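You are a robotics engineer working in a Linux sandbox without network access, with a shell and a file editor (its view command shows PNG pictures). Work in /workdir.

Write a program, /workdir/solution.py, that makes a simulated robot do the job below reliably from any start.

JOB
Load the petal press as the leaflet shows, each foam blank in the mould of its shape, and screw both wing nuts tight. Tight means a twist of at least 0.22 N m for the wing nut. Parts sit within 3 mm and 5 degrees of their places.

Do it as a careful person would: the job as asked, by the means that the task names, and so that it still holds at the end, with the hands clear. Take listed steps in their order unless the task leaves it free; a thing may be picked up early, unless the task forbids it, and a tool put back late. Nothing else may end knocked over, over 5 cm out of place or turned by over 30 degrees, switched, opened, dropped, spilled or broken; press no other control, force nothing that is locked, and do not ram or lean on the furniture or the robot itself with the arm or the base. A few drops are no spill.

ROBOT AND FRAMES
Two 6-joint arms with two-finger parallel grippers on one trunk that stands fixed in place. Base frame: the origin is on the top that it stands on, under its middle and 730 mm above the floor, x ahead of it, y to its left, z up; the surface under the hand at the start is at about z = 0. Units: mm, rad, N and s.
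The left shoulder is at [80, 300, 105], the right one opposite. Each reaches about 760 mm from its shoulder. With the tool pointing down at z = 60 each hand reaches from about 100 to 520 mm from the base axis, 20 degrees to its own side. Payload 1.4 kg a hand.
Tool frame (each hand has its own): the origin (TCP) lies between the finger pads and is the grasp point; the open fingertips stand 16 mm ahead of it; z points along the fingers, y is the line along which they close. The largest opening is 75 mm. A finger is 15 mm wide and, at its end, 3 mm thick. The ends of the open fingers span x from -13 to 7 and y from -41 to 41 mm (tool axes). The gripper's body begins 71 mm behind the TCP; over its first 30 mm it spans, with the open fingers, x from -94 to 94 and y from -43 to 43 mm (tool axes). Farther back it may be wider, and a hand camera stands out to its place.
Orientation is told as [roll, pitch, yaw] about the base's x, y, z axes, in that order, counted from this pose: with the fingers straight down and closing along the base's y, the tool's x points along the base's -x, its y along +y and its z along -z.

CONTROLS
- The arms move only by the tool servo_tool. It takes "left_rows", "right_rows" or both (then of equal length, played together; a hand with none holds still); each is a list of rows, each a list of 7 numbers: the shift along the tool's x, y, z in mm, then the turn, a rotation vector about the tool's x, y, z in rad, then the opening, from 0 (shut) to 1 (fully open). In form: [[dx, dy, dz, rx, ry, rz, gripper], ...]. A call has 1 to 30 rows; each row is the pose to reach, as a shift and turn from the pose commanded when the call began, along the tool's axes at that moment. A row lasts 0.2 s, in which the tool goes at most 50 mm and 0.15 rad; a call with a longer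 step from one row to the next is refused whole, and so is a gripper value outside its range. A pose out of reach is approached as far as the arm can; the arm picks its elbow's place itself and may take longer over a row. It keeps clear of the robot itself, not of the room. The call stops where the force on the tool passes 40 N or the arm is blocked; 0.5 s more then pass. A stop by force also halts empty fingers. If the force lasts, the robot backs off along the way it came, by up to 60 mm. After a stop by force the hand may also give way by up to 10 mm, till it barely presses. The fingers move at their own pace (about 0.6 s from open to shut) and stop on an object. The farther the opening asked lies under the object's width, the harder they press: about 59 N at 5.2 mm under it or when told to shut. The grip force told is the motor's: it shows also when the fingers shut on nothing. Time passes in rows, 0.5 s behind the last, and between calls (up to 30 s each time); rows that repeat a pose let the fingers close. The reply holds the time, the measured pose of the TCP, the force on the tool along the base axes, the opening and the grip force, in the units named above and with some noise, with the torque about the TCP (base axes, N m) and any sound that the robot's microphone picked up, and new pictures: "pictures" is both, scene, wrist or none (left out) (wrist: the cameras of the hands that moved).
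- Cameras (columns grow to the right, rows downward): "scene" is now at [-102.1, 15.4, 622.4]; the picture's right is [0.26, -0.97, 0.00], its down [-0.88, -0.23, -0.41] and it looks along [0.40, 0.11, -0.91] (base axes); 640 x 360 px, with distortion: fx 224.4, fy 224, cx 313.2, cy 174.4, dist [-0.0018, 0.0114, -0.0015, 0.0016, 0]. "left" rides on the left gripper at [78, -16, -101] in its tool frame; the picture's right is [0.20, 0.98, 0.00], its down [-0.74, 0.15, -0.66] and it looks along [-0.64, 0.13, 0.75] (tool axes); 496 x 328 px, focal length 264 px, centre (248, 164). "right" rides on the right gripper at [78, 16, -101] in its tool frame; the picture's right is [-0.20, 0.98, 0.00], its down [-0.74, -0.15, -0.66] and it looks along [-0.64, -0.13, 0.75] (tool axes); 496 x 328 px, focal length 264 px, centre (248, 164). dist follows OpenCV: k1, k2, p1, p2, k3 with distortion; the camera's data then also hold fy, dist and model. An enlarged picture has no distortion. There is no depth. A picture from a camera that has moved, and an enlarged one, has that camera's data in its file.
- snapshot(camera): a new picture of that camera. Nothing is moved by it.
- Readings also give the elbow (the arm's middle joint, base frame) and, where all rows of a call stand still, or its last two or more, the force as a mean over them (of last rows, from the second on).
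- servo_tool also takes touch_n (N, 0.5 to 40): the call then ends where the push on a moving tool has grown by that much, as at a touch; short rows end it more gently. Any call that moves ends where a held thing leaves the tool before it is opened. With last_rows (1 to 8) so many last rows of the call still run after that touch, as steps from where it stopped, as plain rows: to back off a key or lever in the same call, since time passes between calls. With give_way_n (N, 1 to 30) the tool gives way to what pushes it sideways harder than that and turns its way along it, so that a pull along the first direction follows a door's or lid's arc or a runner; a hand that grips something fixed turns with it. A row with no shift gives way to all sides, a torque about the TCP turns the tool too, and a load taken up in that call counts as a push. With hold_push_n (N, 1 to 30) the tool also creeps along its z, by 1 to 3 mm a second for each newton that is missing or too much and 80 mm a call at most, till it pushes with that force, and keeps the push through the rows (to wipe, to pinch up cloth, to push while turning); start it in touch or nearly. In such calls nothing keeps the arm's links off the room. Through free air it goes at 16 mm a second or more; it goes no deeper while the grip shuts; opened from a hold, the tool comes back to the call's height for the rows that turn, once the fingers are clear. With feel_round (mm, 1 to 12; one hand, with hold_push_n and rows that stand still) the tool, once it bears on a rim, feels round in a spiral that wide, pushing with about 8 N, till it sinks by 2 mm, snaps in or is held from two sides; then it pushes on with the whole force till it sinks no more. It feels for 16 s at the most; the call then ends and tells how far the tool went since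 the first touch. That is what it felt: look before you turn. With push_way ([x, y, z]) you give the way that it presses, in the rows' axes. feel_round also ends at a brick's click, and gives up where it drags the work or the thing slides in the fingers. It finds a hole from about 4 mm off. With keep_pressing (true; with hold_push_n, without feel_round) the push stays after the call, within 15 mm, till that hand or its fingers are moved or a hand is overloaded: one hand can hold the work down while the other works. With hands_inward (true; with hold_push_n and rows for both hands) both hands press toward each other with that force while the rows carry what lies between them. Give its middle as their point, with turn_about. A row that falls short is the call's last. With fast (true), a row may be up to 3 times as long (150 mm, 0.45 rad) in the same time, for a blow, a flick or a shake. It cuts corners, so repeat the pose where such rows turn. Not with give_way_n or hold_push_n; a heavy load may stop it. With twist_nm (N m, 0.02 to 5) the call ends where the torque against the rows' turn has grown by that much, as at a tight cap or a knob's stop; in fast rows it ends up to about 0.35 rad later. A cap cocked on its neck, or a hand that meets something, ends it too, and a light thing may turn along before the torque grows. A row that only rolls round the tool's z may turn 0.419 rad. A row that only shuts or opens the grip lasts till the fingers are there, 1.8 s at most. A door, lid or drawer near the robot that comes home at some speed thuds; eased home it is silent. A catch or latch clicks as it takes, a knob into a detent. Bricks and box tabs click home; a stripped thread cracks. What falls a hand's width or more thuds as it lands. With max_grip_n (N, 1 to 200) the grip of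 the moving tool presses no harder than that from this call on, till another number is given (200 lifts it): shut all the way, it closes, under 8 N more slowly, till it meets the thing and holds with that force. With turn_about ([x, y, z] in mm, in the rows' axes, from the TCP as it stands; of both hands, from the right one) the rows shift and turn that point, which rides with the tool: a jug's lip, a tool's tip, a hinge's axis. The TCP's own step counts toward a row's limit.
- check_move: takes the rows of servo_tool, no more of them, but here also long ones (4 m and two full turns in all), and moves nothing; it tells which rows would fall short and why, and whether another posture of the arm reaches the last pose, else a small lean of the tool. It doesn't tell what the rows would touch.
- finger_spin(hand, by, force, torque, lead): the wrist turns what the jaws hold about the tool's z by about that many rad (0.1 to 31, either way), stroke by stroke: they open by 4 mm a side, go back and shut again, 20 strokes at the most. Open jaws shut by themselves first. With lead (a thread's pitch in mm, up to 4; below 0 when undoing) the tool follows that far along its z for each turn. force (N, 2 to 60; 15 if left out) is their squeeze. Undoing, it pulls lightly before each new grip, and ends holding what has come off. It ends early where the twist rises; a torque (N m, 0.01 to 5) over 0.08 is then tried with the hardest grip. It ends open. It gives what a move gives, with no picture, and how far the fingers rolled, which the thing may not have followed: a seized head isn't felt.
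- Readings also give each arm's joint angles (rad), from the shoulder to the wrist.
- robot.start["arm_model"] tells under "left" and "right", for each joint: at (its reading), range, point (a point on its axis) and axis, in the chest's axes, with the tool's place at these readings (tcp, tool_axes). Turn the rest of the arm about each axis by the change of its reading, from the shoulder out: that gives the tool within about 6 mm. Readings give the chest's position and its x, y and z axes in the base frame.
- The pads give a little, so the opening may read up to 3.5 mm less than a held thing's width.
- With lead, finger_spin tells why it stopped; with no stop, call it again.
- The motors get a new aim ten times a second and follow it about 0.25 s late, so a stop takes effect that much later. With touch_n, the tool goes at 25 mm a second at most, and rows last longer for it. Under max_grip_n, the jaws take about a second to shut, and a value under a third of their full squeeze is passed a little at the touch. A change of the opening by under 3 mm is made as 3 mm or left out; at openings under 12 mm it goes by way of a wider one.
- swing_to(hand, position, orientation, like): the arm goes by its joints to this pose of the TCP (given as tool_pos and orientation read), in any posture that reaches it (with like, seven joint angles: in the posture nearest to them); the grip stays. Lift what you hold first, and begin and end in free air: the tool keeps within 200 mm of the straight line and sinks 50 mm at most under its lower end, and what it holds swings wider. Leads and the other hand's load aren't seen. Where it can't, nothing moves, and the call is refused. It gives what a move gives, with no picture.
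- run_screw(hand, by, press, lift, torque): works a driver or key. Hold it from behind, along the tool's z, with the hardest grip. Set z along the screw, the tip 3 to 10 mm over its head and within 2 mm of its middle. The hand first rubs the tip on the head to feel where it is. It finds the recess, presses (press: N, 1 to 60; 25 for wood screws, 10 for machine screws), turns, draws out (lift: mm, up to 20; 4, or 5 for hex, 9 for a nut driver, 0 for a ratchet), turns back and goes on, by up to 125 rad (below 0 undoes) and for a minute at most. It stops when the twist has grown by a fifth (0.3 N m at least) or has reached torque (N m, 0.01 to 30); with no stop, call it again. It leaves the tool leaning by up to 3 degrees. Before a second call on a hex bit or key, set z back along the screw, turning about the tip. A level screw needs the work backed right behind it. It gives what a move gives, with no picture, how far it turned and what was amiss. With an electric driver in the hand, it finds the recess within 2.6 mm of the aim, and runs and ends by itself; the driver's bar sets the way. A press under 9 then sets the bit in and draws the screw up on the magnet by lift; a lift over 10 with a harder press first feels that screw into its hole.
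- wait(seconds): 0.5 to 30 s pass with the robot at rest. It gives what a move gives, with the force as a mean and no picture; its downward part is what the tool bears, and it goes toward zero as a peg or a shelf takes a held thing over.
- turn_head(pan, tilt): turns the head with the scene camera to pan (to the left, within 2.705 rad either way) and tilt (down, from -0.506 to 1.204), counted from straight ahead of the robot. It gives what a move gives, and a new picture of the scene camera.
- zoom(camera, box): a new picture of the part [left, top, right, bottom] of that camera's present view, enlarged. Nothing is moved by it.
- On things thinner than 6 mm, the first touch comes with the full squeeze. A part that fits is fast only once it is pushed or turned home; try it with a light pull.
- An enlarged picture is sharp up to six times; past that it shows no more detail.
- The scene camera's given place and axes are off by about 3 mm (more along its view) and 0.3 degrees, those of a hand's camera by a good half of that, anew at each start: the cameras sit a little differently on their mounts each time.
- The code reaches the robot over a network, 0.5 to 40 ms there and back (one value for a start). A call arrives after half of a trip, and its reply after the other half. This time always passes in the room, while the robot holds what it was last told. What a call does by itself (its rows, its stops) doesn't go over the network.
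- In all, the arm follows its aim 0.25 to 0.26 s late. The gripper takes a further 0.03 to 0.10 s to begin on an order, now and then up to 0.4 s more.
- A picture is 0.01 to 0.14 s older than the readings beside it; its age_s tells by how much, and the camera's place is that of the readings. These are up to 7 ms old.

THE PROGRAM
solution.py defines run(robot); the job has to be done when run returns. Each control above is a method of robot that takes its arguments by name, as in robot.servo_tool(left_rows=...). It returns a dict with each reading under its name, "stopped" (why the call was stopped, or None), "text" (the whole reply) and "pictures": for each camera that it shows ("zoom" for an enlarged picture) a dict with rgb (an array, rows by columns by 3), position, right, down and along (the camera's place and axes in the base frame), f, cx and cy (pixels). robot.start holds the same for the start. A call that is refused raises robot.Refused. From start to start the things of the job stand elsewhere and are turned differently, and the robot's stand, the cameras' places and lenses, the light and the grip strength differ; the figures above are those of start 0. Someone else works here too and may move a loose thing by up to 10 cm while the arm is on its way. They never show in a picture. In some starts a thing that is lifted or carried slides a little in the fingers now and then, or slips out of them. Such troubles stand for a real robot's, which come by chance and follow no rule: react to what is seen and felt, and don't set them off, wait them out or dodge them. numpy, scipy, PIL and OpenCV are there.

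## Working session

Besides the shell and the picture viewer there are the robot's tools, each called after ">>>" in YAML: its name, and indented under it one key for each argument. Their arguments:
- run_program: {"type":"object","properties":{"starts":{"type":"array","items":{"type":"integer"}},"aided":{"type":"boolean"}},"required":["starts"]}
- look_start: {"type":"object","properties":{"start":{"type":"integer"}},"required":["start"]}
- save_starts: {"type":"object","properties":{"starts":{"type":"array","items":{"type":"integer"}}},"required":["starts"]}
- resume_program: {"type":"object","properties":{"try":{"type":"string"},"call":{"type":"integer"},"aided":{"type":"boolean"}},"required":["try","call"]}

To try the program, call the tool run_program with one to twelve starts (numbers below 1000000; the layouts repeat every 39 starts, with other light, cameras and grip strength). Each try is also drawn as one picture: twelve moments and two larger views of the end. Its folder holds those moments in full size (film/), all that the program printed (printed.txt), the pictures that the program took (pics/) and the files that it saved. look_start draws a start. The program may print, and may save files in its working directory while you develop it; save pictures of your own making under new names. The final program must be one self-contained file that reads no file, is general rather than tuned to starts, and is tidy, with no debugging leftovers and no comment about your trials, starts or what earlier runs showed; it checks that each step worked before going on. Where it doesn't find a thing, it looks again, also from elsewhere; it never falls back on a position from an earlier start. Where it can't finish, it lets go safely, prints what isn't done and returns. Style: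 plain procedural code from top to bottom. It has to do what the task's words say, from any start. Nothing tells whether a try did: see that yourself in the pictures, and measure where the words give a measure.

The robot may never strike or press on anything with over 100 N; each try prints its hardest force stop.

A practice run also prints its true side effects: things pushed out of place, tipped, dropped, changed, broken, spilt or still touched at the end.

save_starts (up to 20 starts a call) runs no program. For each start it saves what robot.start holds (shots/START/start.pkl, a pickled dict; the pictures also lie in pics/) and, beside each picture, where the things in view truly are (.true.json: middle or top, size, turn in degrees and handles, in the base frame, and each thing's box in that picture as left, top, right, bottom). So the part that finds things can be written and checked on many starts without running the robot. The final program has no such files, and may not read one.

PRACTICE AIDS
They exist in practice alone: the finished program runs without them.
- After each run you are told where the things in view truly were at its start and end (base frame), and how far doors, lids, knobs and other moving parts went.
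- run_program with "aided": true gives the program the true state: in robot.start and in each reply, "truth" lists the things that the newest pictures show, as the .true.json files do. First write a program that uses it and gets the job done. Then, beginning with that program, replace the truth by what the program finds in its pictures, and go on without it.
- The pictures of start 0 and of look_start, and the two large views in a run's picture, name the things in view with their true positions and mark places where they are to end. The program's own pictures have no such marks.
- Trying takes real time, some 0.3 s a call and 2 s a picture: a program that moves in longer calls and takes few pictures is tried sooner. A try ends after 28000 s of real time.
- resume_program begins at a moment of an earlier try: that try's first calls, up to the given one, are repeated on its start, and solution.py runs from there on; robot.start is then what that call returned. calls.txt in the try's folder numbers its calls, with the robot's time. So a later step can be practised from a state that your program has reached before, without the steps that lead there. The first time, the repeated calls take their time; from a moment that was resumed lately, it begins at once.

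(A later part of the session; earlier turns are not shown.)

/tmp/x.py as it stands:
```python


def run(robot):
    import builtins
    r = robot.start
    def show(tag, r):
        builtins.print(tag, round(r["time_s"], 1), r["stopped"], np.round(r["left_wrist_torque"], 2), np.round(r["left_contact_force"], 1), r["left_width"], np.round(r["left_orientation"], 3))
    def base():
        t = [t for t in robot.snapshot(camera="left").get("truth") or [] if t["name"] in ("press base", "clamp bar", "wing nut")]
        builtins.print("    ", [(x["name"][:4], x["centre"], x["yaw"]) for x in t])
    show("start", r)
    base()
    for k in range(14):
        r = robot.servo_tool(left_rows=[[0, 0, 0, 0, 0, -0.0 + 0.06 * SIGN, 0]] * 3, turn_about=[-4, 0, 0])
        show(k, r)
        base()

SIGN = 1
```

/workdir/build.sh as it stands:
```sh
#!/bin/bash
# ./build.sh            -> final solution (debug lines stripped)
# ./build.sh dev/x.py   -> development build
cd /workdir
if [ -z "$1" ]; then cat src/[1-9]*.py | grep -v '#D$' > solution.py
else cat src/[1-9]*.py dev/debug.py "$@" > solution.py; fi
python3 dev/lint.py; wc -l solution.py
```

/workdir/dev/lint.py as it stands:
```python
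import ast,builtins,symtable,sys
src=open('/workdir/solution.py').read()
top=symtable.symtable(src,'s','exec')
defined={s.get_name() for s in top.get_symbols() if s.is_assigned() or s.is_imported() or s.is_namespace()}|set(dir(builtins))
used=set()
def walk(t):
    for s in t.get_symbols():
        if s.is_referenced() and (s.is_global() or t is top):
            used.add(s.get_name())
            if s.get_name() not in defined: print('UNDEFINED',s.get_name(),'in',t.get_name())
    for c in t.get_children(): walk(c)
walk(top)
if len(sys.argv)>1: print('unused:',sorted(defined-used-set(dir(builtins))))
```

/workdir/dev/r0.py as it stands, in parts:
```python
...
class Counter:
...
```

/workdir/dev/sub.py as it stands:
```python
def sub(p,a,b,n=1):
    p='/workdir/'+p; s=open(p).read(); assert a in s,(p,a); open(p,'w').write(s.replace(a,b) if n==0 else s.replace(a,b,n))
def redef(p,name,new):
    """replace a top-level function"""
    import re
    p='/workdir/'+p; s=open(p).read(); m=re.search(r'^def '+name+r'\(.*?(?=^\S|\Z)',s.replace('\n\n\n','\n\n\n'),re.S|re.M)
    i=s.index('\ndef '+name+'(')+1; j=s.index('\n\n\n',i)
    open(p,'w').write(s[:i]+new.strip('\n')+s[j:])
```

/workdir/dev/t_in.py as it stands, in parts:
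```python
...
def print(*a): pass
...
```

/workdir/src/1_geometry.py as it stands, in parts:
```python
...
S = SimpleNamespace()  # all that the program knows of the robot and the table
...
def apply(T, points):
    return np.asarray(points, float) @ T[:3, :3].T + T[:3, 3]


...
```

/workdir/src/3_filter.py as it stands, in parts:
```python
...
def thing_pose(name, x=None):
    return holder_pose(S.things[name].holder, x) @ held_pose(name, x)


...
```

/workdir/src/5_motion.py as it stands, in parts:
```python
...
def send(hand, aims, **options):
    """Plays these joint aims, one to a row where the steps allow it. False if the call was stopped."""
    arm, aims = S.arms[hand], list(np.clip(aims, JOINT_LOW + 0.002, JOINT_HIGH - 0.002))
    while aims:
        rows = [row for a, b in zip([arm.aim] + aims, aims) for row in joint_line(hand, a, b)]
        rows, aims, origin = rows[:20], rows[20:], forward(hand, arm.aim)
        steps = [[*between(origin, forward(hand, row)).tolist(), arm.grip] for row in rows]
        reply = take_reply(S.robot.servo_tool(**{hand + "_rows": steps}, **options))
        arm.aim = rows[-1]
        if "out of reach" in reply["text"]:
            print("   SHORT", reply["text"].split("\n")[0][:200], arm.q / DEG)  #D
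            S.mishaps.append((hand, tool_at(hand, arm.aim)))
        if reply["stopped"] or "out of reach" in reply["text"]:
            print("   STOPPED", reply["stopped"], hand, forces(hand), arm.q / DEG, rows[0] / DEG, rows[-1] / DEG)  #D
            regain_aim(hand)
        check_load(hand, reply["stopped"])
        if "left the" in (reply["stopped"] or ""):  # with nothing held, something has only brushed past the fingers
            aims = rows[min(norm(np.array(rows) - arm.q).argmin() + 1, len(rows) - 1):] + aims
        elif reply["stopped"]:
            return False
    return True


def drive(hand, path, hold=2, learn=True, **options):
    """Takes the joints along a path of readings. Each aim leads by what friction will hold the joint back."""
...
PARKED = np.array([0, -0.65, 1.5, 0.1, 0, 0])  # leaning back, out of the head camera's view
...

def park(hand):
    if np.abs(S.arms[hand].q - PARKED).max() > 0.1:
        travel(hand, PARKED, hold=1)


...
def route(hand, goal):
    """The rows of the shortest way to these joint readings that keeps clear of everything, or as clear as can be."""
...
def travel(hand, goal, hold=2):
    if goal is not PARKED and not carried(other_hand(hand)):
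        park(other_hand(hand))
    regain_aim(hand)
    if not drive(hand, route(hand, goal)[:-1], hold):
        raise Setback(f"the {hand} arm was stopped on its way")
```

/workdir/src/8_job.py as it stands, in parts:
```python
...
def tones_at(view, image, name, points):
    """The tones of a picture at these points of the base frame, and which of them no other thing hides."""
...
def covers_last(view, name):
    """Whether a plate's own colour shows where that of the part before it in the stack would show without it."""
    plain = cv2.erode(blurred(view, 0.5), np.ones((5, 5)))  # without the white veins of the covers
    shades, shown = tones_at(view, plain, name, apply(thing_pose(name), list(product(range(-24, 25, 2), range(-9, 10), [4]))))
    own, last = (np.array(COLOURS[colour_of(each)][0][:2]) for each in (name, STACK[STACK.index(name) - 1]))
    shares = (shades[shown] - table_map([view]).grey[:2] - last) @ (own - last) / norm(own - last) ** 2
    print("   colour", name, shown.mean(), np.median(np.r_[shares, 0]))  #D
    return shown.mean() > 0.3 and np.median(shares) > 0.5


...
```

```bash
cd /workdir && cat > /tmp/tw.py <<'P'
import glob,re
import numpy as np
rows=[]
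for f in sorted(glob.glob('runs/0[5-6][0-9]_*/log.txt')):
    fork=None; tw=[]
    for l in open(f):
        m=re.search(r"fork [\d.]+ \('(\w+)', array\(\[(.*)\]\)",l)
        if m: fork=[float(x) for x in m.group(2).split(',')]
        m=re.search(r"twist (-?\d+) .*M=\[(.*?)\]",l)
        if m: tw.append([float(x) for x in m.group(2).split()])
        if 'stroke end' in l:
            if tw: rows.append((f[5:17],fork[0],fork[1],len(tw),np.array(tw),'tight True' in l))
            tw=[]
print(len(rows))
from collections import Counter
print(Counter((r[1],r[2]) for r in rows))
for r in rows:
    if r[1]>=15 or r[2]>0 or r[3]>12 or not r[5]:
        z=r[4][:,2]
        print(r[0],r[1],r[2],r[3],r[5],np.round(z[:4],2),'med',round(np.median(z),2),np.round(z[-3:],2))
P
python3 /tmp/tw.py | cut -c1-170 | head -70
```

```text
94
Counter({(5.0, 0.0): 46, (10.0, 0.0): 25, (15.0, 0.0): 16, (0.0, 0.0): 7})
050_start44/ 10.0 0.0 79 False [0.05 0.22 0.23 0.37] med 0.13 [0.1  0.1  0.13]
050_start44/ 10.0 0.0 20 True [0.12 0.32 0.38 0.45] med 0.5 [0.55 0.57 0.52]
057_start52/ 5.0 0.0 78 True [0.08 0.24 0.29 0.29] med 0.36 [0.51 0.73 0.86]
057_start80/ 5.0 0.0 61 True [-0.08  0.2   0.21  0.25] med 0.28 [0.4  0.59 0.84]
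057_start81/ 10.0 0.0 83 True [-0.13  0.2   0.15  0.15] med 0.33 [0.54 0.56 0.79]
057_start82/ 5.0 0.0 118 False [-0.03  0.07  0.1   0.09] med 0.08 [0.1  0.09 0.09]
057_start82/ 5.0 0.0 115 False [-0.06  0.04  0.06  0.06] med 0.09 [0.16 0.2  0.21]
057_start82/ 10.0 0.0 76 True [-0.02  0.16  0.23  0.18] med 0.31 [0.47 0.63 0.84]
057_start84/ 5.0 0.0 53 False [-0.14  0.22  0.33  0.35] med 0.41 [0.5  0.52 0.66]
057_start85/ 15.0 0.0 138 False [-0.05  0.13  0.07  0.13] med 0.09 [0.07 0.12 0.13]
057_start85/ 15.0 0.0 8 True [-0.03  0.24  0.39  0.39] med 0.43 [0.49 0.57 0.81]
057_start87/ 5.0 0.0 20 True [-0.08  0.22  0.33  0.42] med 0.5 [0.55 0.53 0.58]
057_start87/ 10.0 0.0 86 True [-0.11  0.19  0.15  0.15] med 0.37 [0.56 0.57 0.69]
057_start90/ 15.0 0.0 5 True [0.08 0.27 0.47 0.61] med 0.47 [0.47 0.61 0.72]
057_start90/ 5.0 0.0 132 False [-0.09  0.11  0.1   0.1 ] med 0.09 [0.12 0.05 0.1 ]
057_start90/ 5.0 0.0 117 False [-0.08  0.08  0.09  0.08] med 0.09 [0.07 0.11 0.13]
057_start90/ 5.0 0.0 50 True [0.03 0.22 0.29 0.29] med 0.39 [0.51 0.57 0.78]
057_start91/ 5.0 0.0 52 True [-0.09  0.18  0.27  0.26] med 0.44 [0.52 0.68 0.85]
058_start52/ 5.0 0.0 97 True [-0.13  0.17  0.2   0.18] med 0.35 [0.55 0.53 0.59]
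058_start52/ 15.0 0.0 67 False [0.07 0.23 0.24 0.23] med 0.36 [0.5  0.47 0.46]
058_start52/ 15.0 0.0 13 True [0.   0.25 0.28 0.39] med 0.53 [0.57 0.53 0.56]
058_start79/ 10.0 0.0 88 True [-0.12  0.17  0.21  0.19] med 0.3 [0.51 0.7  0.83]
058_start86/ 5.0 0.0 63 True [-0.09  0.24  0.25  0.28] med 0.37 [0.54 0.55 0.76]
058_start86/ 5.0 0.0 110 True [-0.02  0.14  0.12  0.15] med 0.28 [0.5  0.68 0.84]
058_start88/ 10.0 0.0 51 True [-0.08  0.14  0.28  0.25] med 0.36 [0.48 0.49 0.84]
058_start89/ 15.0 0.0 138 False [-0.04  0.12  0.1   0.14] med 0.08 [0.08 0.08 0.06]
058_start89/ 15.0 0.0 116 False [-0.08  0.11  0.15  0.14] med 0.19 [0.04 0.08 0.03]
058_start89/ 15.0 0.0 52 False [-0.05  0.2   0.13  0.16] med 0.28 [0.05 0.08 0.02]
058_start89/ 15.0 0.0 11 True [-0.11  0.19  0.24  0.35] med 0.49 [0.59 0.57 0.61]
058_start89/ 5.0 0.0 95 True [0.08 0.2  0.15 0.13] med 0.26 [0.5  0.58 0.77]
058_start91/ 15.0 0.0 7 True [0.15 0.26 0.4  0.56] med 0.53 [0.61 0.53 0.68]
058_start92/ 5.0 0.0 66 True [-0.09  0.14  0.25  0.26] med 0.29 [0.45 0.6  0.81]
058_start93/ 10.0 0.0 124 False [-0.07  0.06  0.11  0.12] med 0.1 [0.15 0.17 0.14]
058_start93/ 10.0 0.0 87 True [0.02 0.1  0.18 0.21] med 0.37 [0.54 0.57 0.55]
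058_start93/ 10.0 0.0 27 True [0.04 0.19 0.3  0.38] med 0.44 [0.58 0.69 0.76]
058_start94/ 5.0 0.0 29 True [-0.01  0.17  0.25  0.25] med 0.25 [0.53 0.55 0.68]
058_start95/ 15.0 0.0 5 True [0.12 0.36 0.53 0.6 ] med 0.53 [0.53 0.6  0.69]
058_start96/ 5.0 0.0 38 True [-0.06  0.23  0.33  0.4 ] med 0.47 [0.57 0.53 0.59]
058_start96/ 5.0 0.0 78 True [-0.12  0.16  0.24  0.21] med 0.36 [0.53 0.55 0.57]
058_start97/ 5.0 0.0 57 True [-0.08  0.25  0.26  0.33] med 0.4 [0.5  0.57 0.81]
063_start138 10.0 0.0 8 False [-0.07  0.18  0.26  0.17] med 0.23 [0.21 0.3  0.27]
063_start138 5.0 0.0 43 True [-0.05  0.21  0.29  0.37] med 0.43 [0.53 0.54 0.68]
063_start139 10.0 0.0 50 False [0.04 0.19 0.33 0.31] med 0.41 [0.54 0.55 0.51]
063_start140 10.0 0.0 4 False [-0.08  0.21  0.26  0.29] med 0.24 [0.21 0.26 0.29]
063_start140 5.0 0.0 119 False [-0.09  0.07  0.09  0.09] med 0.08 [0.1  0.06 0.06]
063_start141 15.0 0.0 72 True [-0.01  0.16  0.25  0.25] med 0.41 [0.51 0.57 0.75]
063_start141 5.0 0.0 24 True [-0.02  0.29  0.38  0.44] med 0.46 [0.55 0.57 0.79]
063_start144 15.0 0.0 37 False [-0.05  0.19  0.36  0.35] med 0.42 [0.53 0.55 0.51]
063_start144 15.0 0.0 21 True [-0.05  0.13  0.3   0.41] med 0.51 [0.53 0.56 0.51]
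063_start144 5.0 0.0 138 False [0.01 0.07 0.08 0.06] med 0.08 [0.07 0.07 0.1 ]
063_start145 5.0 0.0 21 True [-0.16  0.24  0.3   0.43] med 0.5 [0.52 0.64 0.82]
063_start145 0.0 0.0 23 True [-0.1   0.2   0.28  0.36] med 0.37 [0.44 0.65 0.77]
063_start146 15.0 0.0 5 True [0.08 0.31 0.57 0.61] med 0.57 [0.57 0.61 0.74]
063_start146 10.0 0.0 22 True [-0.04  0.28  0.34  0.47] med 0.51 [0.53 0.59 0.76]
063_start148 5.0 0.0 127 False [-0.1   0.08  0.08  0.06] med 0.09 [0.09 0.08 0.06]
063_start20/ 0.0 0.0 54 True [-0.11  0.19  0.28  0.27] med 0.36 [0.55 0.71 0.9 ]
063_start25/ 5.0 0.0 59 True [-0.08  0.23  0.24  0.31] med 0.37 [0.53 0.69 0.82]
063_start26/ 5.0 0.0 34 True [-0.14  0.19  0.32  0.35] med 0.4 [0.64 0.63 0.74]
063_start30/ 15.0 0.0 5 True [0.11 0.36 0.43 0.68] med 0.43 [0.43 0.68 0.74]
063_start30/ 0.0 0.0 59 True [0.06 0.23 0.23 0.23] med 0.41 [0.54 0.54 0.57]
```

```bash
cd /workdir && cp -r src bak/src_1310 && cat > /tmp/e.py <<'P'
exec(open('dev/sub.py').read())
sub('src/5_motion.py','''    while aims:
        rows = [row''','''    while aims:
        if S.reply[hand + "_wrist_torque"][2] > 2 * options.get("twist_nm", np.inf):
            return False  # the robot's own stop only sees what the twist grows by within one call
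        rows = [row''')
sub('src/5_motion.py','''def park(hand):
    if np.abs(S.arms[hand].q - PARKED).max() > 0.1:
        travel(hand, PARKED, hold=1)
''','''def is_parked(hand):
    return np.abs(S.arms[hand].q - PARKED).max() < 0.1


def park(hand):
    if not is_parked(hand):
        travel(hand, PARKED, hold=1)
''')
sub('src/5_motion.py','''    if not drive(hand, route(hand, goal)[:-1], hold):
''','''    if not drive(hand, route(hand, goal)[:-1], hold) and not (goal is PARKED and is_parked(hand)):
''')
sub('src/8_job.py','''    shades, shown = tones_at(view, plain, name, apply(thing_pose(name), list(product(range(-24, 25, 2), range(-9, 10), [4]))))
''','''    patch = apply(thing_pose(name), list(product(range(-24, 25, 2), range(-9, 10), [4])))
    shades, shown = tones_at(view, plain, name, patch)
''')
P
python3 /tmp/e.py; grep -h "overhang" runs/063_*/log.txt | awk '{print $NF}' | sort -n | uniq -c | tr '\n' ';'; echo; grep "overhang" runs/063_*/log.txt | awk '$NF>4' | cut -c1-150; for s in 26 140 141 145; do echo $s; grep "TRUTH washer" runs/063_start$s/log.txt | tail -3; done
```

```text
     95 0.0;      5 0.25;      1 0.5;      1 0.75;      2 1.25;      1 1.5;      1 1.75;      1 2.25;      1 2.75;      1 22.75;      1 35.0;
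runs/063_start146/log.txt:   overhang leaf shown 0.66 contrast 1.46 margin 2.00 area 35.0
runs/063_start146/log.txt:   overhang leaf shown 0.92 contrast 1.41 margin 2.15 area 22.75
26
   TRUTH washer (267.0, 187.0, 101.0) 15.0 0
   TRUTH washer (267.0, 188.0, 101.0) 15.0 0
   TRUTH washer (402.0, 224.0, 100.0) -82.0 0
140
   TRUTH washer (418.0, 135.0, 101.0) 153.0 0
   TRUTH washer (290.0, 80.0, 101.0) 47.0 0
   TRUTH washer (418.0, 136.0, 100.0) 152.0 0
141
   TRUTH washer (450.0, 243.0, 101.0) -11.0 0
   TRUTH washer (341.0, 157.0, 101.0) 99.0 0
   TRUTH washer (451.0, 244.0, 100.0) 4.0 0
145
   TRUTH washer (334.0, 124.0, 101.0) 128.0 0
   TRUTH washer (206.0, 70.0, 101.0) 82.0 0
   TRUTH washer (334.0, 124.0, 100.0) 128.0 0
```

```bash
cd /workdir && cat src/7_handling.py
```

```text
# ---------------------------------------------------------------- looking with the hands

def close_up(hand, name):
    """An enlarged picture of a small thing from a hand's camera; None for a larger thing."""
    if kind_of(name) in ("nut", "washer"):
        return zoom(hand, apply(thing_pose(name), 2.2 * SHAPES[name].points - (0, 0, 15)))
    return None


def viewpoints(hand, target, distance):
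    """The postures in which a hand's camera has the target in front of it, clear of the fingers."""
    world, found = obstacles(hand), []
    outward = np.arctan2(*(target - ARM_FOOT[hand])[1::-1])
    ahead = apply(MOUNT[hand], np.array([0, -0.22, 0.975]) * distance)
    for roll, lean, side in product((0, -40, 40, -80, 80), (0, -30, -15, 15, 30, 45), (0, -20, 20)):
        T = (pose(target, (0, 0, outward)) @ turn(y=-lean * DEG) @ turn(x=side * DEG) @ turn(z=roll * DEG)
             @ DOWN @ pose(-ahead))
        q = joints_for(hand, T)
        steep = (target - apply(T, MOUNT[hand][:3, 3]))[2] < -0.6 * distance
        if steep and joint_room(q) > 4 * DEG and clearance(hand, q, world) > 28:
            found.append(q)
    return found


def calibrate(name, hand, count=4):
    """Learns an arm's errors by looking at a thing from postures that differ as much as they can."""
    centre = apply(thing_pose(name), SHAPES[name].points.mean(axis=0) * 0.6)
    postures = [q for distance in (230, 290) for q in viewpoints(hand, centre, distance)]
    used, seen = [], 0
    while postures and seen < count and len(used) < 2 * count:
        if used:
            postures.sort(key=lambda q: min(norm((q - u) * (2, 2, 2, 1, 2, 1)) for u in used))
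        else:
            postures.sort(key=lambda q: abs(q[5]) + abs(q[4]) + abs(q[1:4].sum() - 2.8), reverse=True)
        used.append(postures.pop())
        travel(hand, used[-1], hold=3)
        view = snapshot(hand)
        if len(used) <= 2:
            observe(view, "fingers")
        seen += bool(observe(view, name, 0.62))
    if not seen:
        del S.things[name]
        raise Setback(f"the {hand} hand doesn't see the {name}")


# ---------------------------------------------------------------- choosing grasps

def tool_on(along, depth, lean):
    """The tool with its fingertips at (along, 0, depth), its camera toward +x and leaning down by so many degrees."""
    tips = shift(along, 0, depth + 6 * abs(np.sin(lean * DEG)))
    return tips @ turn(y=lean * DEG) @ turn(x=np.pi) @ shift(z=-FINGERTIP)


@lru_cache(maxsize=None)
def grasps(kind):
    """The tool's poses on a thing, each with its cost. They close across its y, or on the ends of a nut's hub."""
    if kind == "plate":
        return [(tool_on(x, 1.5, lean), abs(x - 40) / 25 + abs(lean) / 15)
                for x, lean in product(range(-70, 71, 10), (0, 12, -12, 24, -24, 35))]
    if kind == "nut":
        by_wings = [(shift(z=15.5) @ turn(y=lean * DEG) @ turn(x=np.pi) @ shift(z=7.5 - FINGERTIP), abs(lean) / 20)
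                    for lean in (0, 12, -12, 24, -24, 35, -35)]
        by_hub = [(shift(z=6.5) @ turn(z=side * lean * DEG) @ turn(y=(tilt - 90) * DEG) @ turn(z=side * np.pi / 2)
                   @ shift(z=0.5 - FINGERTIP), max((lean - 8) / 10, (8 - lean) / 6) + abs(tilt) / 4)
                  for lean, tilt, side in product((8, -2, 20, 32, -12), (0, 10, -10), (1, -1))]
        return by_wings + by_hub
    return [(tool_on(0, -3 - 6 * abs(np.sin(lean * DEG)) * (kind == "washer"), lean), abs(lean) / 10)
            for lean in (0, 8, -8, 12, 16, -16, 19, 22, -22, 28, 35, -35)]


def holds(hand, name, grasp):
    """Whether the fingers have stopped at the width that this grasp should give."""
    if on_ends(grasp):
        return abs(S.arms[hand].opening - HUB_H) < 2.2
    least = {"plate": 0.85, "blank": 0.6, "washer": 0.85, "nut": 0.94}[kind_of(name)]
    return least * grip_width(name) < S.arms[hand].opening < grip_width(name) + 4


def same_poses(name, T):
    """The poses in which a thing looks as it does at T."""
    count = 12 if kind_of(name) == "washer" else 2
    return [T @ turn(z=2 * np.pi * k / count) for k in range(count)]


def strain(hand, poses, opening, world, leeway=0.0):
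    """How poorly the tool fits at these poses: 0 with room to spare, infinite if not at all."""
    spare, clear, body = np.inf, np.inf, hand_shape(hand, opening)
    for T in poses:
        spare = min(spare, joint_room(joints_for(hand, T)) / DEG + leeway)
        heights = apply(T, body.corners)[:, 2] + np.where(body.corners[:, 2] > -50, 12, -BOARD_H)
        clear = min(clear, heights.min() + leeway)
        if spare < 1.5 or clear < 3:
            return np.inf
    clear = min(clear, *(room(body, T, world) + leeway for T in poses))
    mishaps = sum(4 / (1 + norm(between(poses[0], T) / spread(15, 15, 15, 8, 8, 8)) ** 2)
                  for each, T in S.mishaps if each == hand)
    return np.inf if clear < 2.5 else 10 * np.exp(-(spare - 1.5) / 2.5) + 10 * np.exp(-(clear - 2.5) / 2.5) + mishaps


def easiest(hand, name, T, grasp, rises, world, leeway=0.0):
    """The least strain of a grasp on a thing at T and at these heights above, and the same pose that gives it."""
    lifts = [shift(z=max(rise, 4 * (kind_of(name) in FLAT))) for rise in rises]  # fingertips may stand on what bears it
    return min(((strain(hand, [lift @ same @ grasp for lift in lifts], open_width(name, grasp), world, leeway), same)
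                for same in same_poses(name, T)), key=lambda option: option[0])


def present_way(name):
    """The way in which a thing is held, at the cost of the grasp that is most like it."""
    grasp = inv(held_pose(name))
    cost = min(grasps(kind_of(name)), key=lambda option: norm(between(grasp, option[0]) * (1, 1, 1, 60, 60, 60)))[1]
    return SimpleNamespace(hand=S.things[name].holder, grasp=grasp, cost=cost)


def ways_at(name, poses, rises, only=None):
    """The hands and grasps that can hold a thing at one of these poses, cheapest first."""
    found, world = [], obstacles(ignored=name)
    options = [(only.hand, (only.grasp, only.cost))] if only else product(HANDS, grasps(kind_of(name)))
    for hand, (grasp, cost) in options:
        effort, same = min((easiest(hand, name, T, grasp, rises, world, 1.5 * bool(only)) for T in poses),
                           key=lambda option: option[0])
        found.append(SimpleNamespace(hand=hand, grasp=grasp, pose=same, cost=cost + effort))
    return sorted([way for way in found if np.isfinite(way.cost)], key=lambda way: way.cost)


def best_way(name, T, ways, world):
    """Of these ways, the cheapest one that can also hold the thing at T: its whole cost, the way and the same pose."""
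    best = (np.inf, None, None)
    for way in ways:
        if way.cost < best[0]:
            effort, same = easiest(way.hand, name, T, way.grasp, (0, 20), world)
            best = min(best, (way.cost + effort, way, same), key=lambda option: option[0])
    return best


def free_places(name, world):
    """Poses at which a thing can be laid down between the arms, each with its price, cheapest first."""
    spread_out = SHAPES[name].points[::3] * (1.1, 1.25, 0)
    found, random = [], np.random.default_rng(0)
    for x, y, yaw in random.uniform((80, -220, 0), (340, 260, 2 * np.pi), (900, 3)):
        T = pose((x, y, 0), (0, 0, yaw))
        heights = at_points(S.ground, apply(T, spread_out)[None])
        if np.isnan(heights).mean() > 0.15:
            continue
        uneven = np.nanmax(heights) - np.nanmin(heights) > 1
        T = shift(z=np.nanmax(heights)) @ T
        clear = room(SHAPES[name], T, world)
        if clear > 10 and (kind_of(name) == "plate" or not uneven):
            found.append((T, 3 * uneven + 10 * np.isnan(heights).mean() + (30 - clear) / 8 + max(170 - x, 0) / 30))
    return sorted(found, key=lambda place: place[1])


def best_relay(name, takes, ways, world):
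    """Where one of the takes can lay a thing down so that one of the ways can take it up:
    the whole cost, that take and the pose."""
    best, takes = (np.inf, None, None), [way for way in takes if not on_ends(way.grasp)]
    for count, (T, price) in enumerate(free_places(name, world) if takes else ()):
        if best[0] < takes[0].cost + ways[0].cost + 1.5 + count / 15:
            break
        onward = best_way(name, T, ways[:30], world)[0]
        if price + onward + takes[0].cost < best[0]:
            cost, way, same = best_way(name, T, takes[:30], world)
            best = min(best, (price + onward + cost, way, same), key=lambda option: option[0])
    return best


def best_meeting(name, giver, ways, world):
    """The pose in the air at which the other hand can best take a thing over: the cost, its grasp and that pose."""
    taker, best, random = other_hand(giver.hand), (np.inf, None, None), np.random.default_rng(0)
    for way in sorted(ways, key=lambda each: each.cost + 10 * (each.hand != taker))[:4]:
        for x, y, z, yaw, lean in random.uniform((220, -120, 170, -np.pi, -1.3), (400, 120, 280, np.pi, 1.3), (500, 5)):
            tool = pose((x, y, z), (0, 0, yaw)) @ turn(y=lean) @ DOWN
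            for T in same_poses(name, tool @ inv(way.grasp)):
                held = T @ giver.grasp
                cost = way.cost + abs(lean) + z / 100
                cost += strain(giver.hand, [held, held @ shift(z=-50)], open_width(name), world)
                if cost < best[0]:
                    around = world + [placed(*part) for part in limbs(giver.hand, joints_for(giver.hand, held), 20)]
                    cost += strain(taker, [shift(z=rise) @ tool for rise in (0, 24, 60)], open_width(name), around)
                    best = min(best, (cost, way.grasp, T), key=lambda option: option[0])
    return best


# ---------------------------------------------------------------- taking and putting

GRIP_FORCE = {"plate": 200, "blank": 4, "washer": 15, "nut": 30}
SHOVE = 42  # how far a thing is pushed at a time


def turn_anchor(name, D):
    """Renames a thing's axes by a turn D that leaves its shape the same."""
    F = np.eye(len(S.x))
    F[np.ix_(S.slot[name], S.slot[name])] = block_diag(D[:3, :3].T, D[:3, :3].T)
    S.things[name].anchor = S.things[name].anchor @ D
    S.x, S.P = F @ S.x, F @ S.P @ F.T


def approach(hand, T, height, *asides):
    """Goes above a tool pose, or as near to that as the arm gets, shifted by one of the asides to have it in view."""
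    world = obstacles(hand)
    for rise, aside in product((height, 0.6 * height, 0.3 * height), (*asides, (0, 0, 0))):
        q = leaning_joints(hand, shift(z=rise) @ T @ pose(aside), 25)
        if q is not None and clearance(hand, q, world) > 6:
            return travel(hand, q)
    return travel(hand, np.clip(joints_for(hand, shift(z=0.5 * height) @ T), JOINT_LOW, JOINT_HIGH))


def rise(hand, height, step=15):
    q = leaning_joints(hand, shift(z=height) @ tool_pose(hand), 20)
    straight(hand, shift(z=height) @ tool_pose(hand) if q is None else tool_at(hand, q), step)


def sight(hand, name):
    """Measures a thing where it lies. If it isn't there, it is forgotten, unless this picture shows where it is."""
    seen = observe(close_up(hand, name) or snapshot(hand), name, 0.45 if kind_of(name) == "nut" else 0.55)
    if seen is False and not carried(other_hand(hand)):
        del S.things[name]
        recognise(table_map([snapshot(hand)]), hand, name)
        raise Setback(f"the {name} isn't where it was")


def look_at_load(hand, name):
    """Measures how a thing sits in the fingers, where it may have slid."""
    for doubt in (spread(0.4, 0.1, 0.4, 0.3, 0.7, 0.3), stray(name) / 3):
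        loosen(name, doubt)
        if observe(close_up(hand, name) or snapshot(hand), name, 0.45):
            return True
    return False


def on_pedestal(name):
    return name in S.pedestals and norm(between(S.pedestals[name][1], thing_pose(name))[:3]) < 10


def give_up_grasp(hand, name, grasp):
    S.mishaps.append((hand, thing_pose(name) @ grasp))
    set_grip(hand, open_width(name, grasp), 3, max_grip_n=200)
    rise(hand, 40)
    loosen(name, spread(5, 5, 2, 3, 3, 8))
    raise Setback(f"the fingers have missed the {name}")


def take(hand, name, grasp):
    """Measures a thing where it lies or where the other hand holds it out, grips it and gets it free."""
    arm, giver, T = S.arms[hand], S.things[name].holder, thing_pose(name)
    turn_anchor(name, inv(T) @ easiest(hand, name, T, grasp, (0, 20), obstacles(hand, name))[1])
    arm.grip = open_width(name, grasp) / FULL_OPENING
    approach(hand, thing_pose(name) @ grasp, 70, (25, 0, 0))
    sight(hand, name)
    if np.isinf(easiest(hand, name, thing_pose(name), grasp, (0,), obstacles(hand, name), 1.5)[0]):
        raise Setback(f"the {name} needs another grasp")
    for height, step in ((24, 25), (3, 9)):
        straight(hand, shift(z=height) @ thing_pose(name) @ grasp, step)
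        sight(hand, name)
    fallen = kind_of(name) in FLAT and not on_pedestal(name)
    for lift in (2.3,) if fallen else (0, 2.5):  # fingertips that rub on what bears the thing hold the arm back
        goal = shift(z=lift) @ thing_pose(name) @ grasp
        miss = align(hand, goal, (0, 0, FINGERTIP), spread(1.3, 1.3, 1.2, 2, 2, 2), 5)
        if miss < 1.7:
            break
    if miss > 6:
        give_up_grasp(hand, name, grasp)
    if name in BLANKS:  # the light grip that foam needs would stall where the fingertips rub
        set_grip(hand, 0.87 * grip_width(name))
    set_grip(hand, 0, 3, max_grip_n=GRIP_FORCE[kind_of(name)])
    print(f"   gripped {name}: {arm.opening:.1f} of {grip_width(name):.1f}, {S.reply[hand + '_gripper_force']} N")  #D
    if not holds(hand, name, grasp):
        give_up_grasp(hand, name, grasp)
    attach(name, hand)
    arm.holding = arm.opening
    loosen(name, spread(1.5, 3, 1.5, 2, 2, 3))
    if kind_of(name) == "nut":
        loosen(name, spread(0, 0, 0, 7, 3, 3))
    else:
        insist(lambda x: (held_pose(name, x) @ grasp)[1, [3, 0, 2]], (0.4, DEG, 1.5 * DEG), name)
    if giver in HANDS:
        set_grip(giver, S.arms[giver].opening + 16, 3, max_grip_n=200)
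        straight(giver, tool_pose(giver) @ shift(z=-50), 10)
        park(giver)
    else:
        rise(hand, 25, 8)
    look_at_load(hand, name)
    print("   held", fmt(between(inv(grasp), held_pose(name))))  #D


def hand_over(name, ways):
    """Holds a thing out to the other hand, which takes it in one of these ways."""
    giver = present_way(name)
    cost, grasp, T = best_meeting(name, giver, ways, obstacles(ignored=name))
    print("   meeting", cost, T is not None and (T[:3, 3], T[:3, 2], fmt(between(turn(x=np.pi), grasp))))  #D
    if np.isinf(cost):
        raise Setback(f"the {name} can't be handed over")
    travel(giver.hand, joints_for(giver.hand, T @ giver.grasp))
    look_at_load(giver.hand, name)
    take(other_hand(giver.hand), name, grasp)


def release(hand, name, holder=None):
    """Opens the fingers; the thing may shift as it comes to rest."""
    attach(name, holder)
    set_grip(hand, open_width(name), 3, max_grip_n=200)
    loosen(name, spread(2, 2, 2, 4, 2, 3))


def put_down(hand, name, T):
    approach(hand, T @ inv(held_pose(name)), 35)
    look_at_load(hand, name)
    straight(hand, shift(z=4) @ T @ inv(held_pose(name)), 10)
    straight(hand, shift(z=-2) @ T @ inv(held_pose(name)), 3, learn=False)
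    release(hand, name)
    rise(hand, 45)
    sight(hand, name)


def set_aside(hand):
    """Lays down what a hand is holding at the first free place in reach: level if it can, else as it hangs."""
    name = carried(hand)
    if name:
        world, way, hanging = obstacles(ignored=name), present_way(name), DOWN @ held_pose(name)
        hanging[:3, 3] = 0, 0, hanging[2, 3] + max(FINGERTIP, *-apply(hanging, SHAPES[name].corners)[:, 2])
        rests = [hanging] if on_ends(way.grasp) else [pose(), hanging]
        places = (best_way(name, T @ rest, [way], world) for rest in rests for T, _ in free_places(name, world))
        place = next((same for cost, _, same in places if np.isfinite(cost)), None)
        if place is not None:
            put_down(hand, name, place)


def pushed(name, touch, step):
    """Where a thing ends when a fingertip that sticks to it at this point takes a step."""
    T, points = thing_pose(name), SHAPES[name].points
    gyration = points.var(axis=0).sum() / 2
    for k in range(6):
        middle = apply(T, points.mean(axis=0))
        lever = (touch + step * k / 6 - middle) * (1, 1, 0)
        slide = (gyration * step + (lever @ step) * lever) / (gyration + lever @ lever) / 6
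        T = pose(middle + slide, np.cross(lever, slide) / gyration) @ pose(-middle) @ T
    return T


def awkwardness(name, T, world):
    """How hard a thing is to take at T, and how far that is from where the arms work best."""
    ways = ways_at(name, [T], (0, 20))
    crowded = max(3 - room(SHAPES[name], T, world), 0)
    points = apply(T, SHAPES[name].points)
    stubbed = np.mean(at_points(S.ground, points[None]) > points[:, 2].min() + 4)
    remote = norm(T[:2, 3] - (250, np.clip(T[1, 3], -250, 250)))
    return min([40] + [way.cost for way in ways]) + remote / 10 + crowded + 30 * stubbed


def best_shove(name):
    """The hand that can best push a thing to a better place with its shut fingers, and their poses; or None."""
    T, points, world, around = thing_pose(name), SHAPES[name].points, obstacles(ignored=name), obstacles()
    best, plan = awkwardness(name, T, world) + 3, None
    for way, aside in product(np.arange(0, 360, 22.5) * DEG, (0, -0.6, 0.6) if kind_of(name) == "plate" else (0,)):
        line = pose(apply(T, points.mean(axis=0)) * (1, 1, 0), (0, 0, way))
        ahead, across, up = apply(inv(line) @ T, points).T
        lane = np.abs(across - aside * across.max()) < 10
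        height = 0.65 * up[lane].min() + 0.35 * up[lane].max() - 1.5
        touch = apply(line, (ahead[lane].min(), aside * across.max(), height))
        left = None
        for hand, lean, side, roll in product(HANDS, (0, 15, 30, 45, -20), (0, 25, -25), (0, 45, -45, 90, -90)):
            cost = (abs(lean) + abs(side)) / 20
            tool = (pose(touch, (0, 0, np.arctan2(*(touch - ARM_FOOT[hand])[1::-1]))) @ turn(y=-lean * DEG)
                    @ turn(x=side * DEG) @ turn(z=roll * DEG) @ DOWN @ shift(z=-FINGERTIP))
            poses = [pose(length * line[:3, 0] + (0, 0, rise)) @ tool
                     for length, rise in ((-14, 20), (-14, 0), (SHOVE, 0))]
            if cost + (left or 0) < best:
                cost += strain(hand, poses[:2], 0, around, 1.5) / 2 + strain(hand, poses[2:], 0, world, 1.5) / 2
                if left is None and np.isfinite(cost):
                    left = awkwardness(name, pushed(name, touch, SHOVE * line[:3, 0]), world)
                if cost + (left or 0) < best:
                    best, plan = cost + left, (hand, poses)
    print("   shove", best, plan and (plan[0], plan[1][1][:3, 3], plan[1][2][:3, 3], plan[1][1][:3, 2]))  #D
    return plan


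def shove(name, hand, poses):
    """Pushes a thing along the table and finds it again. The poses go with the thing as it is seen from nearby."""
    S.arms[hand].grip, planned = 0.0, thing_pose(name)
    approach(hand, poses[0], 15)
    sight(hand, name)
    for T in poses:
        straight(hand, pose((thing_pose(name) - planned)[:3, 3]) @ T, 7, learn=False)
    rise(hand, 35)
    if not find(name):
        raise Setback(f"the {name} isn't to be found")


def fetch(name, seats, rises):
    """Takes a thing up so that it can be held at one of the seats, if need be after laying it down elsewhere or
    handing it over. Gives the hand and that seat."""
    ways = ways_at(name, seats, rises)
    for _ in range(8 if ways else 0):
        world, held = obstacles(ignored=name), S.things[name].holder in HANDS
        if held:
            takes = [present_way(name)]
            way = next(iter(ways_at(name, seats, rises, takes[0])), None)
            cost = way.cost if way else np.inf
        else:
            cost, way, _ = best_way(name, thing_pose(name), ways, world)
            takes = ways_at(name, [thing_pose(name)], (0, 20))
        detour, first, place = best_relay(name, takes if cost > 9 + ways[0].cost else [], ways, world)
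        print(f"   plan {name}: {len(ways)} ways from {ways[0].cost:.1f}, direct {cost:.1f}, relay {detour:.1f}")  #D
        push = None if held or takes and takes[0].cost < 26 else best_shove(name)
        if push:
            shove(name, *push)
        elif not takes:
            break
        elif not held:
            if np.isinf(min(cost, detour)):
                way = min(takes, key=lambda each: each.cost + 6 * (each.hand == ways[0].hand))
            elif detour + 5 < cost:
                way = first
            print("   way", way.hand, fmt(between(turn(x=np.pi), way.grasp)))  #D
            take(way.hand, name, way.grasp)
        elif np.isinf(min(cost, detour)):
            hand_over(name, ways)
        elif detour + 5 < cost:
            print("   relay", place[:3, 3], heading(place) / DEG)  #D
            put_down(first.hand, name, place)
        else:
            return way.hand, way.pose
    raise Setback(f"the {name} is out of reach")
```

```bash
cd /workdir && ./build.sh && python3 dev/lint.py x; awk 'length>120{print FILENAME": "FNR}' solution.py; ./build.sh dev/r0.py
```

```text
2049 solution.py
unused: ['run']
2264 solution.py
```

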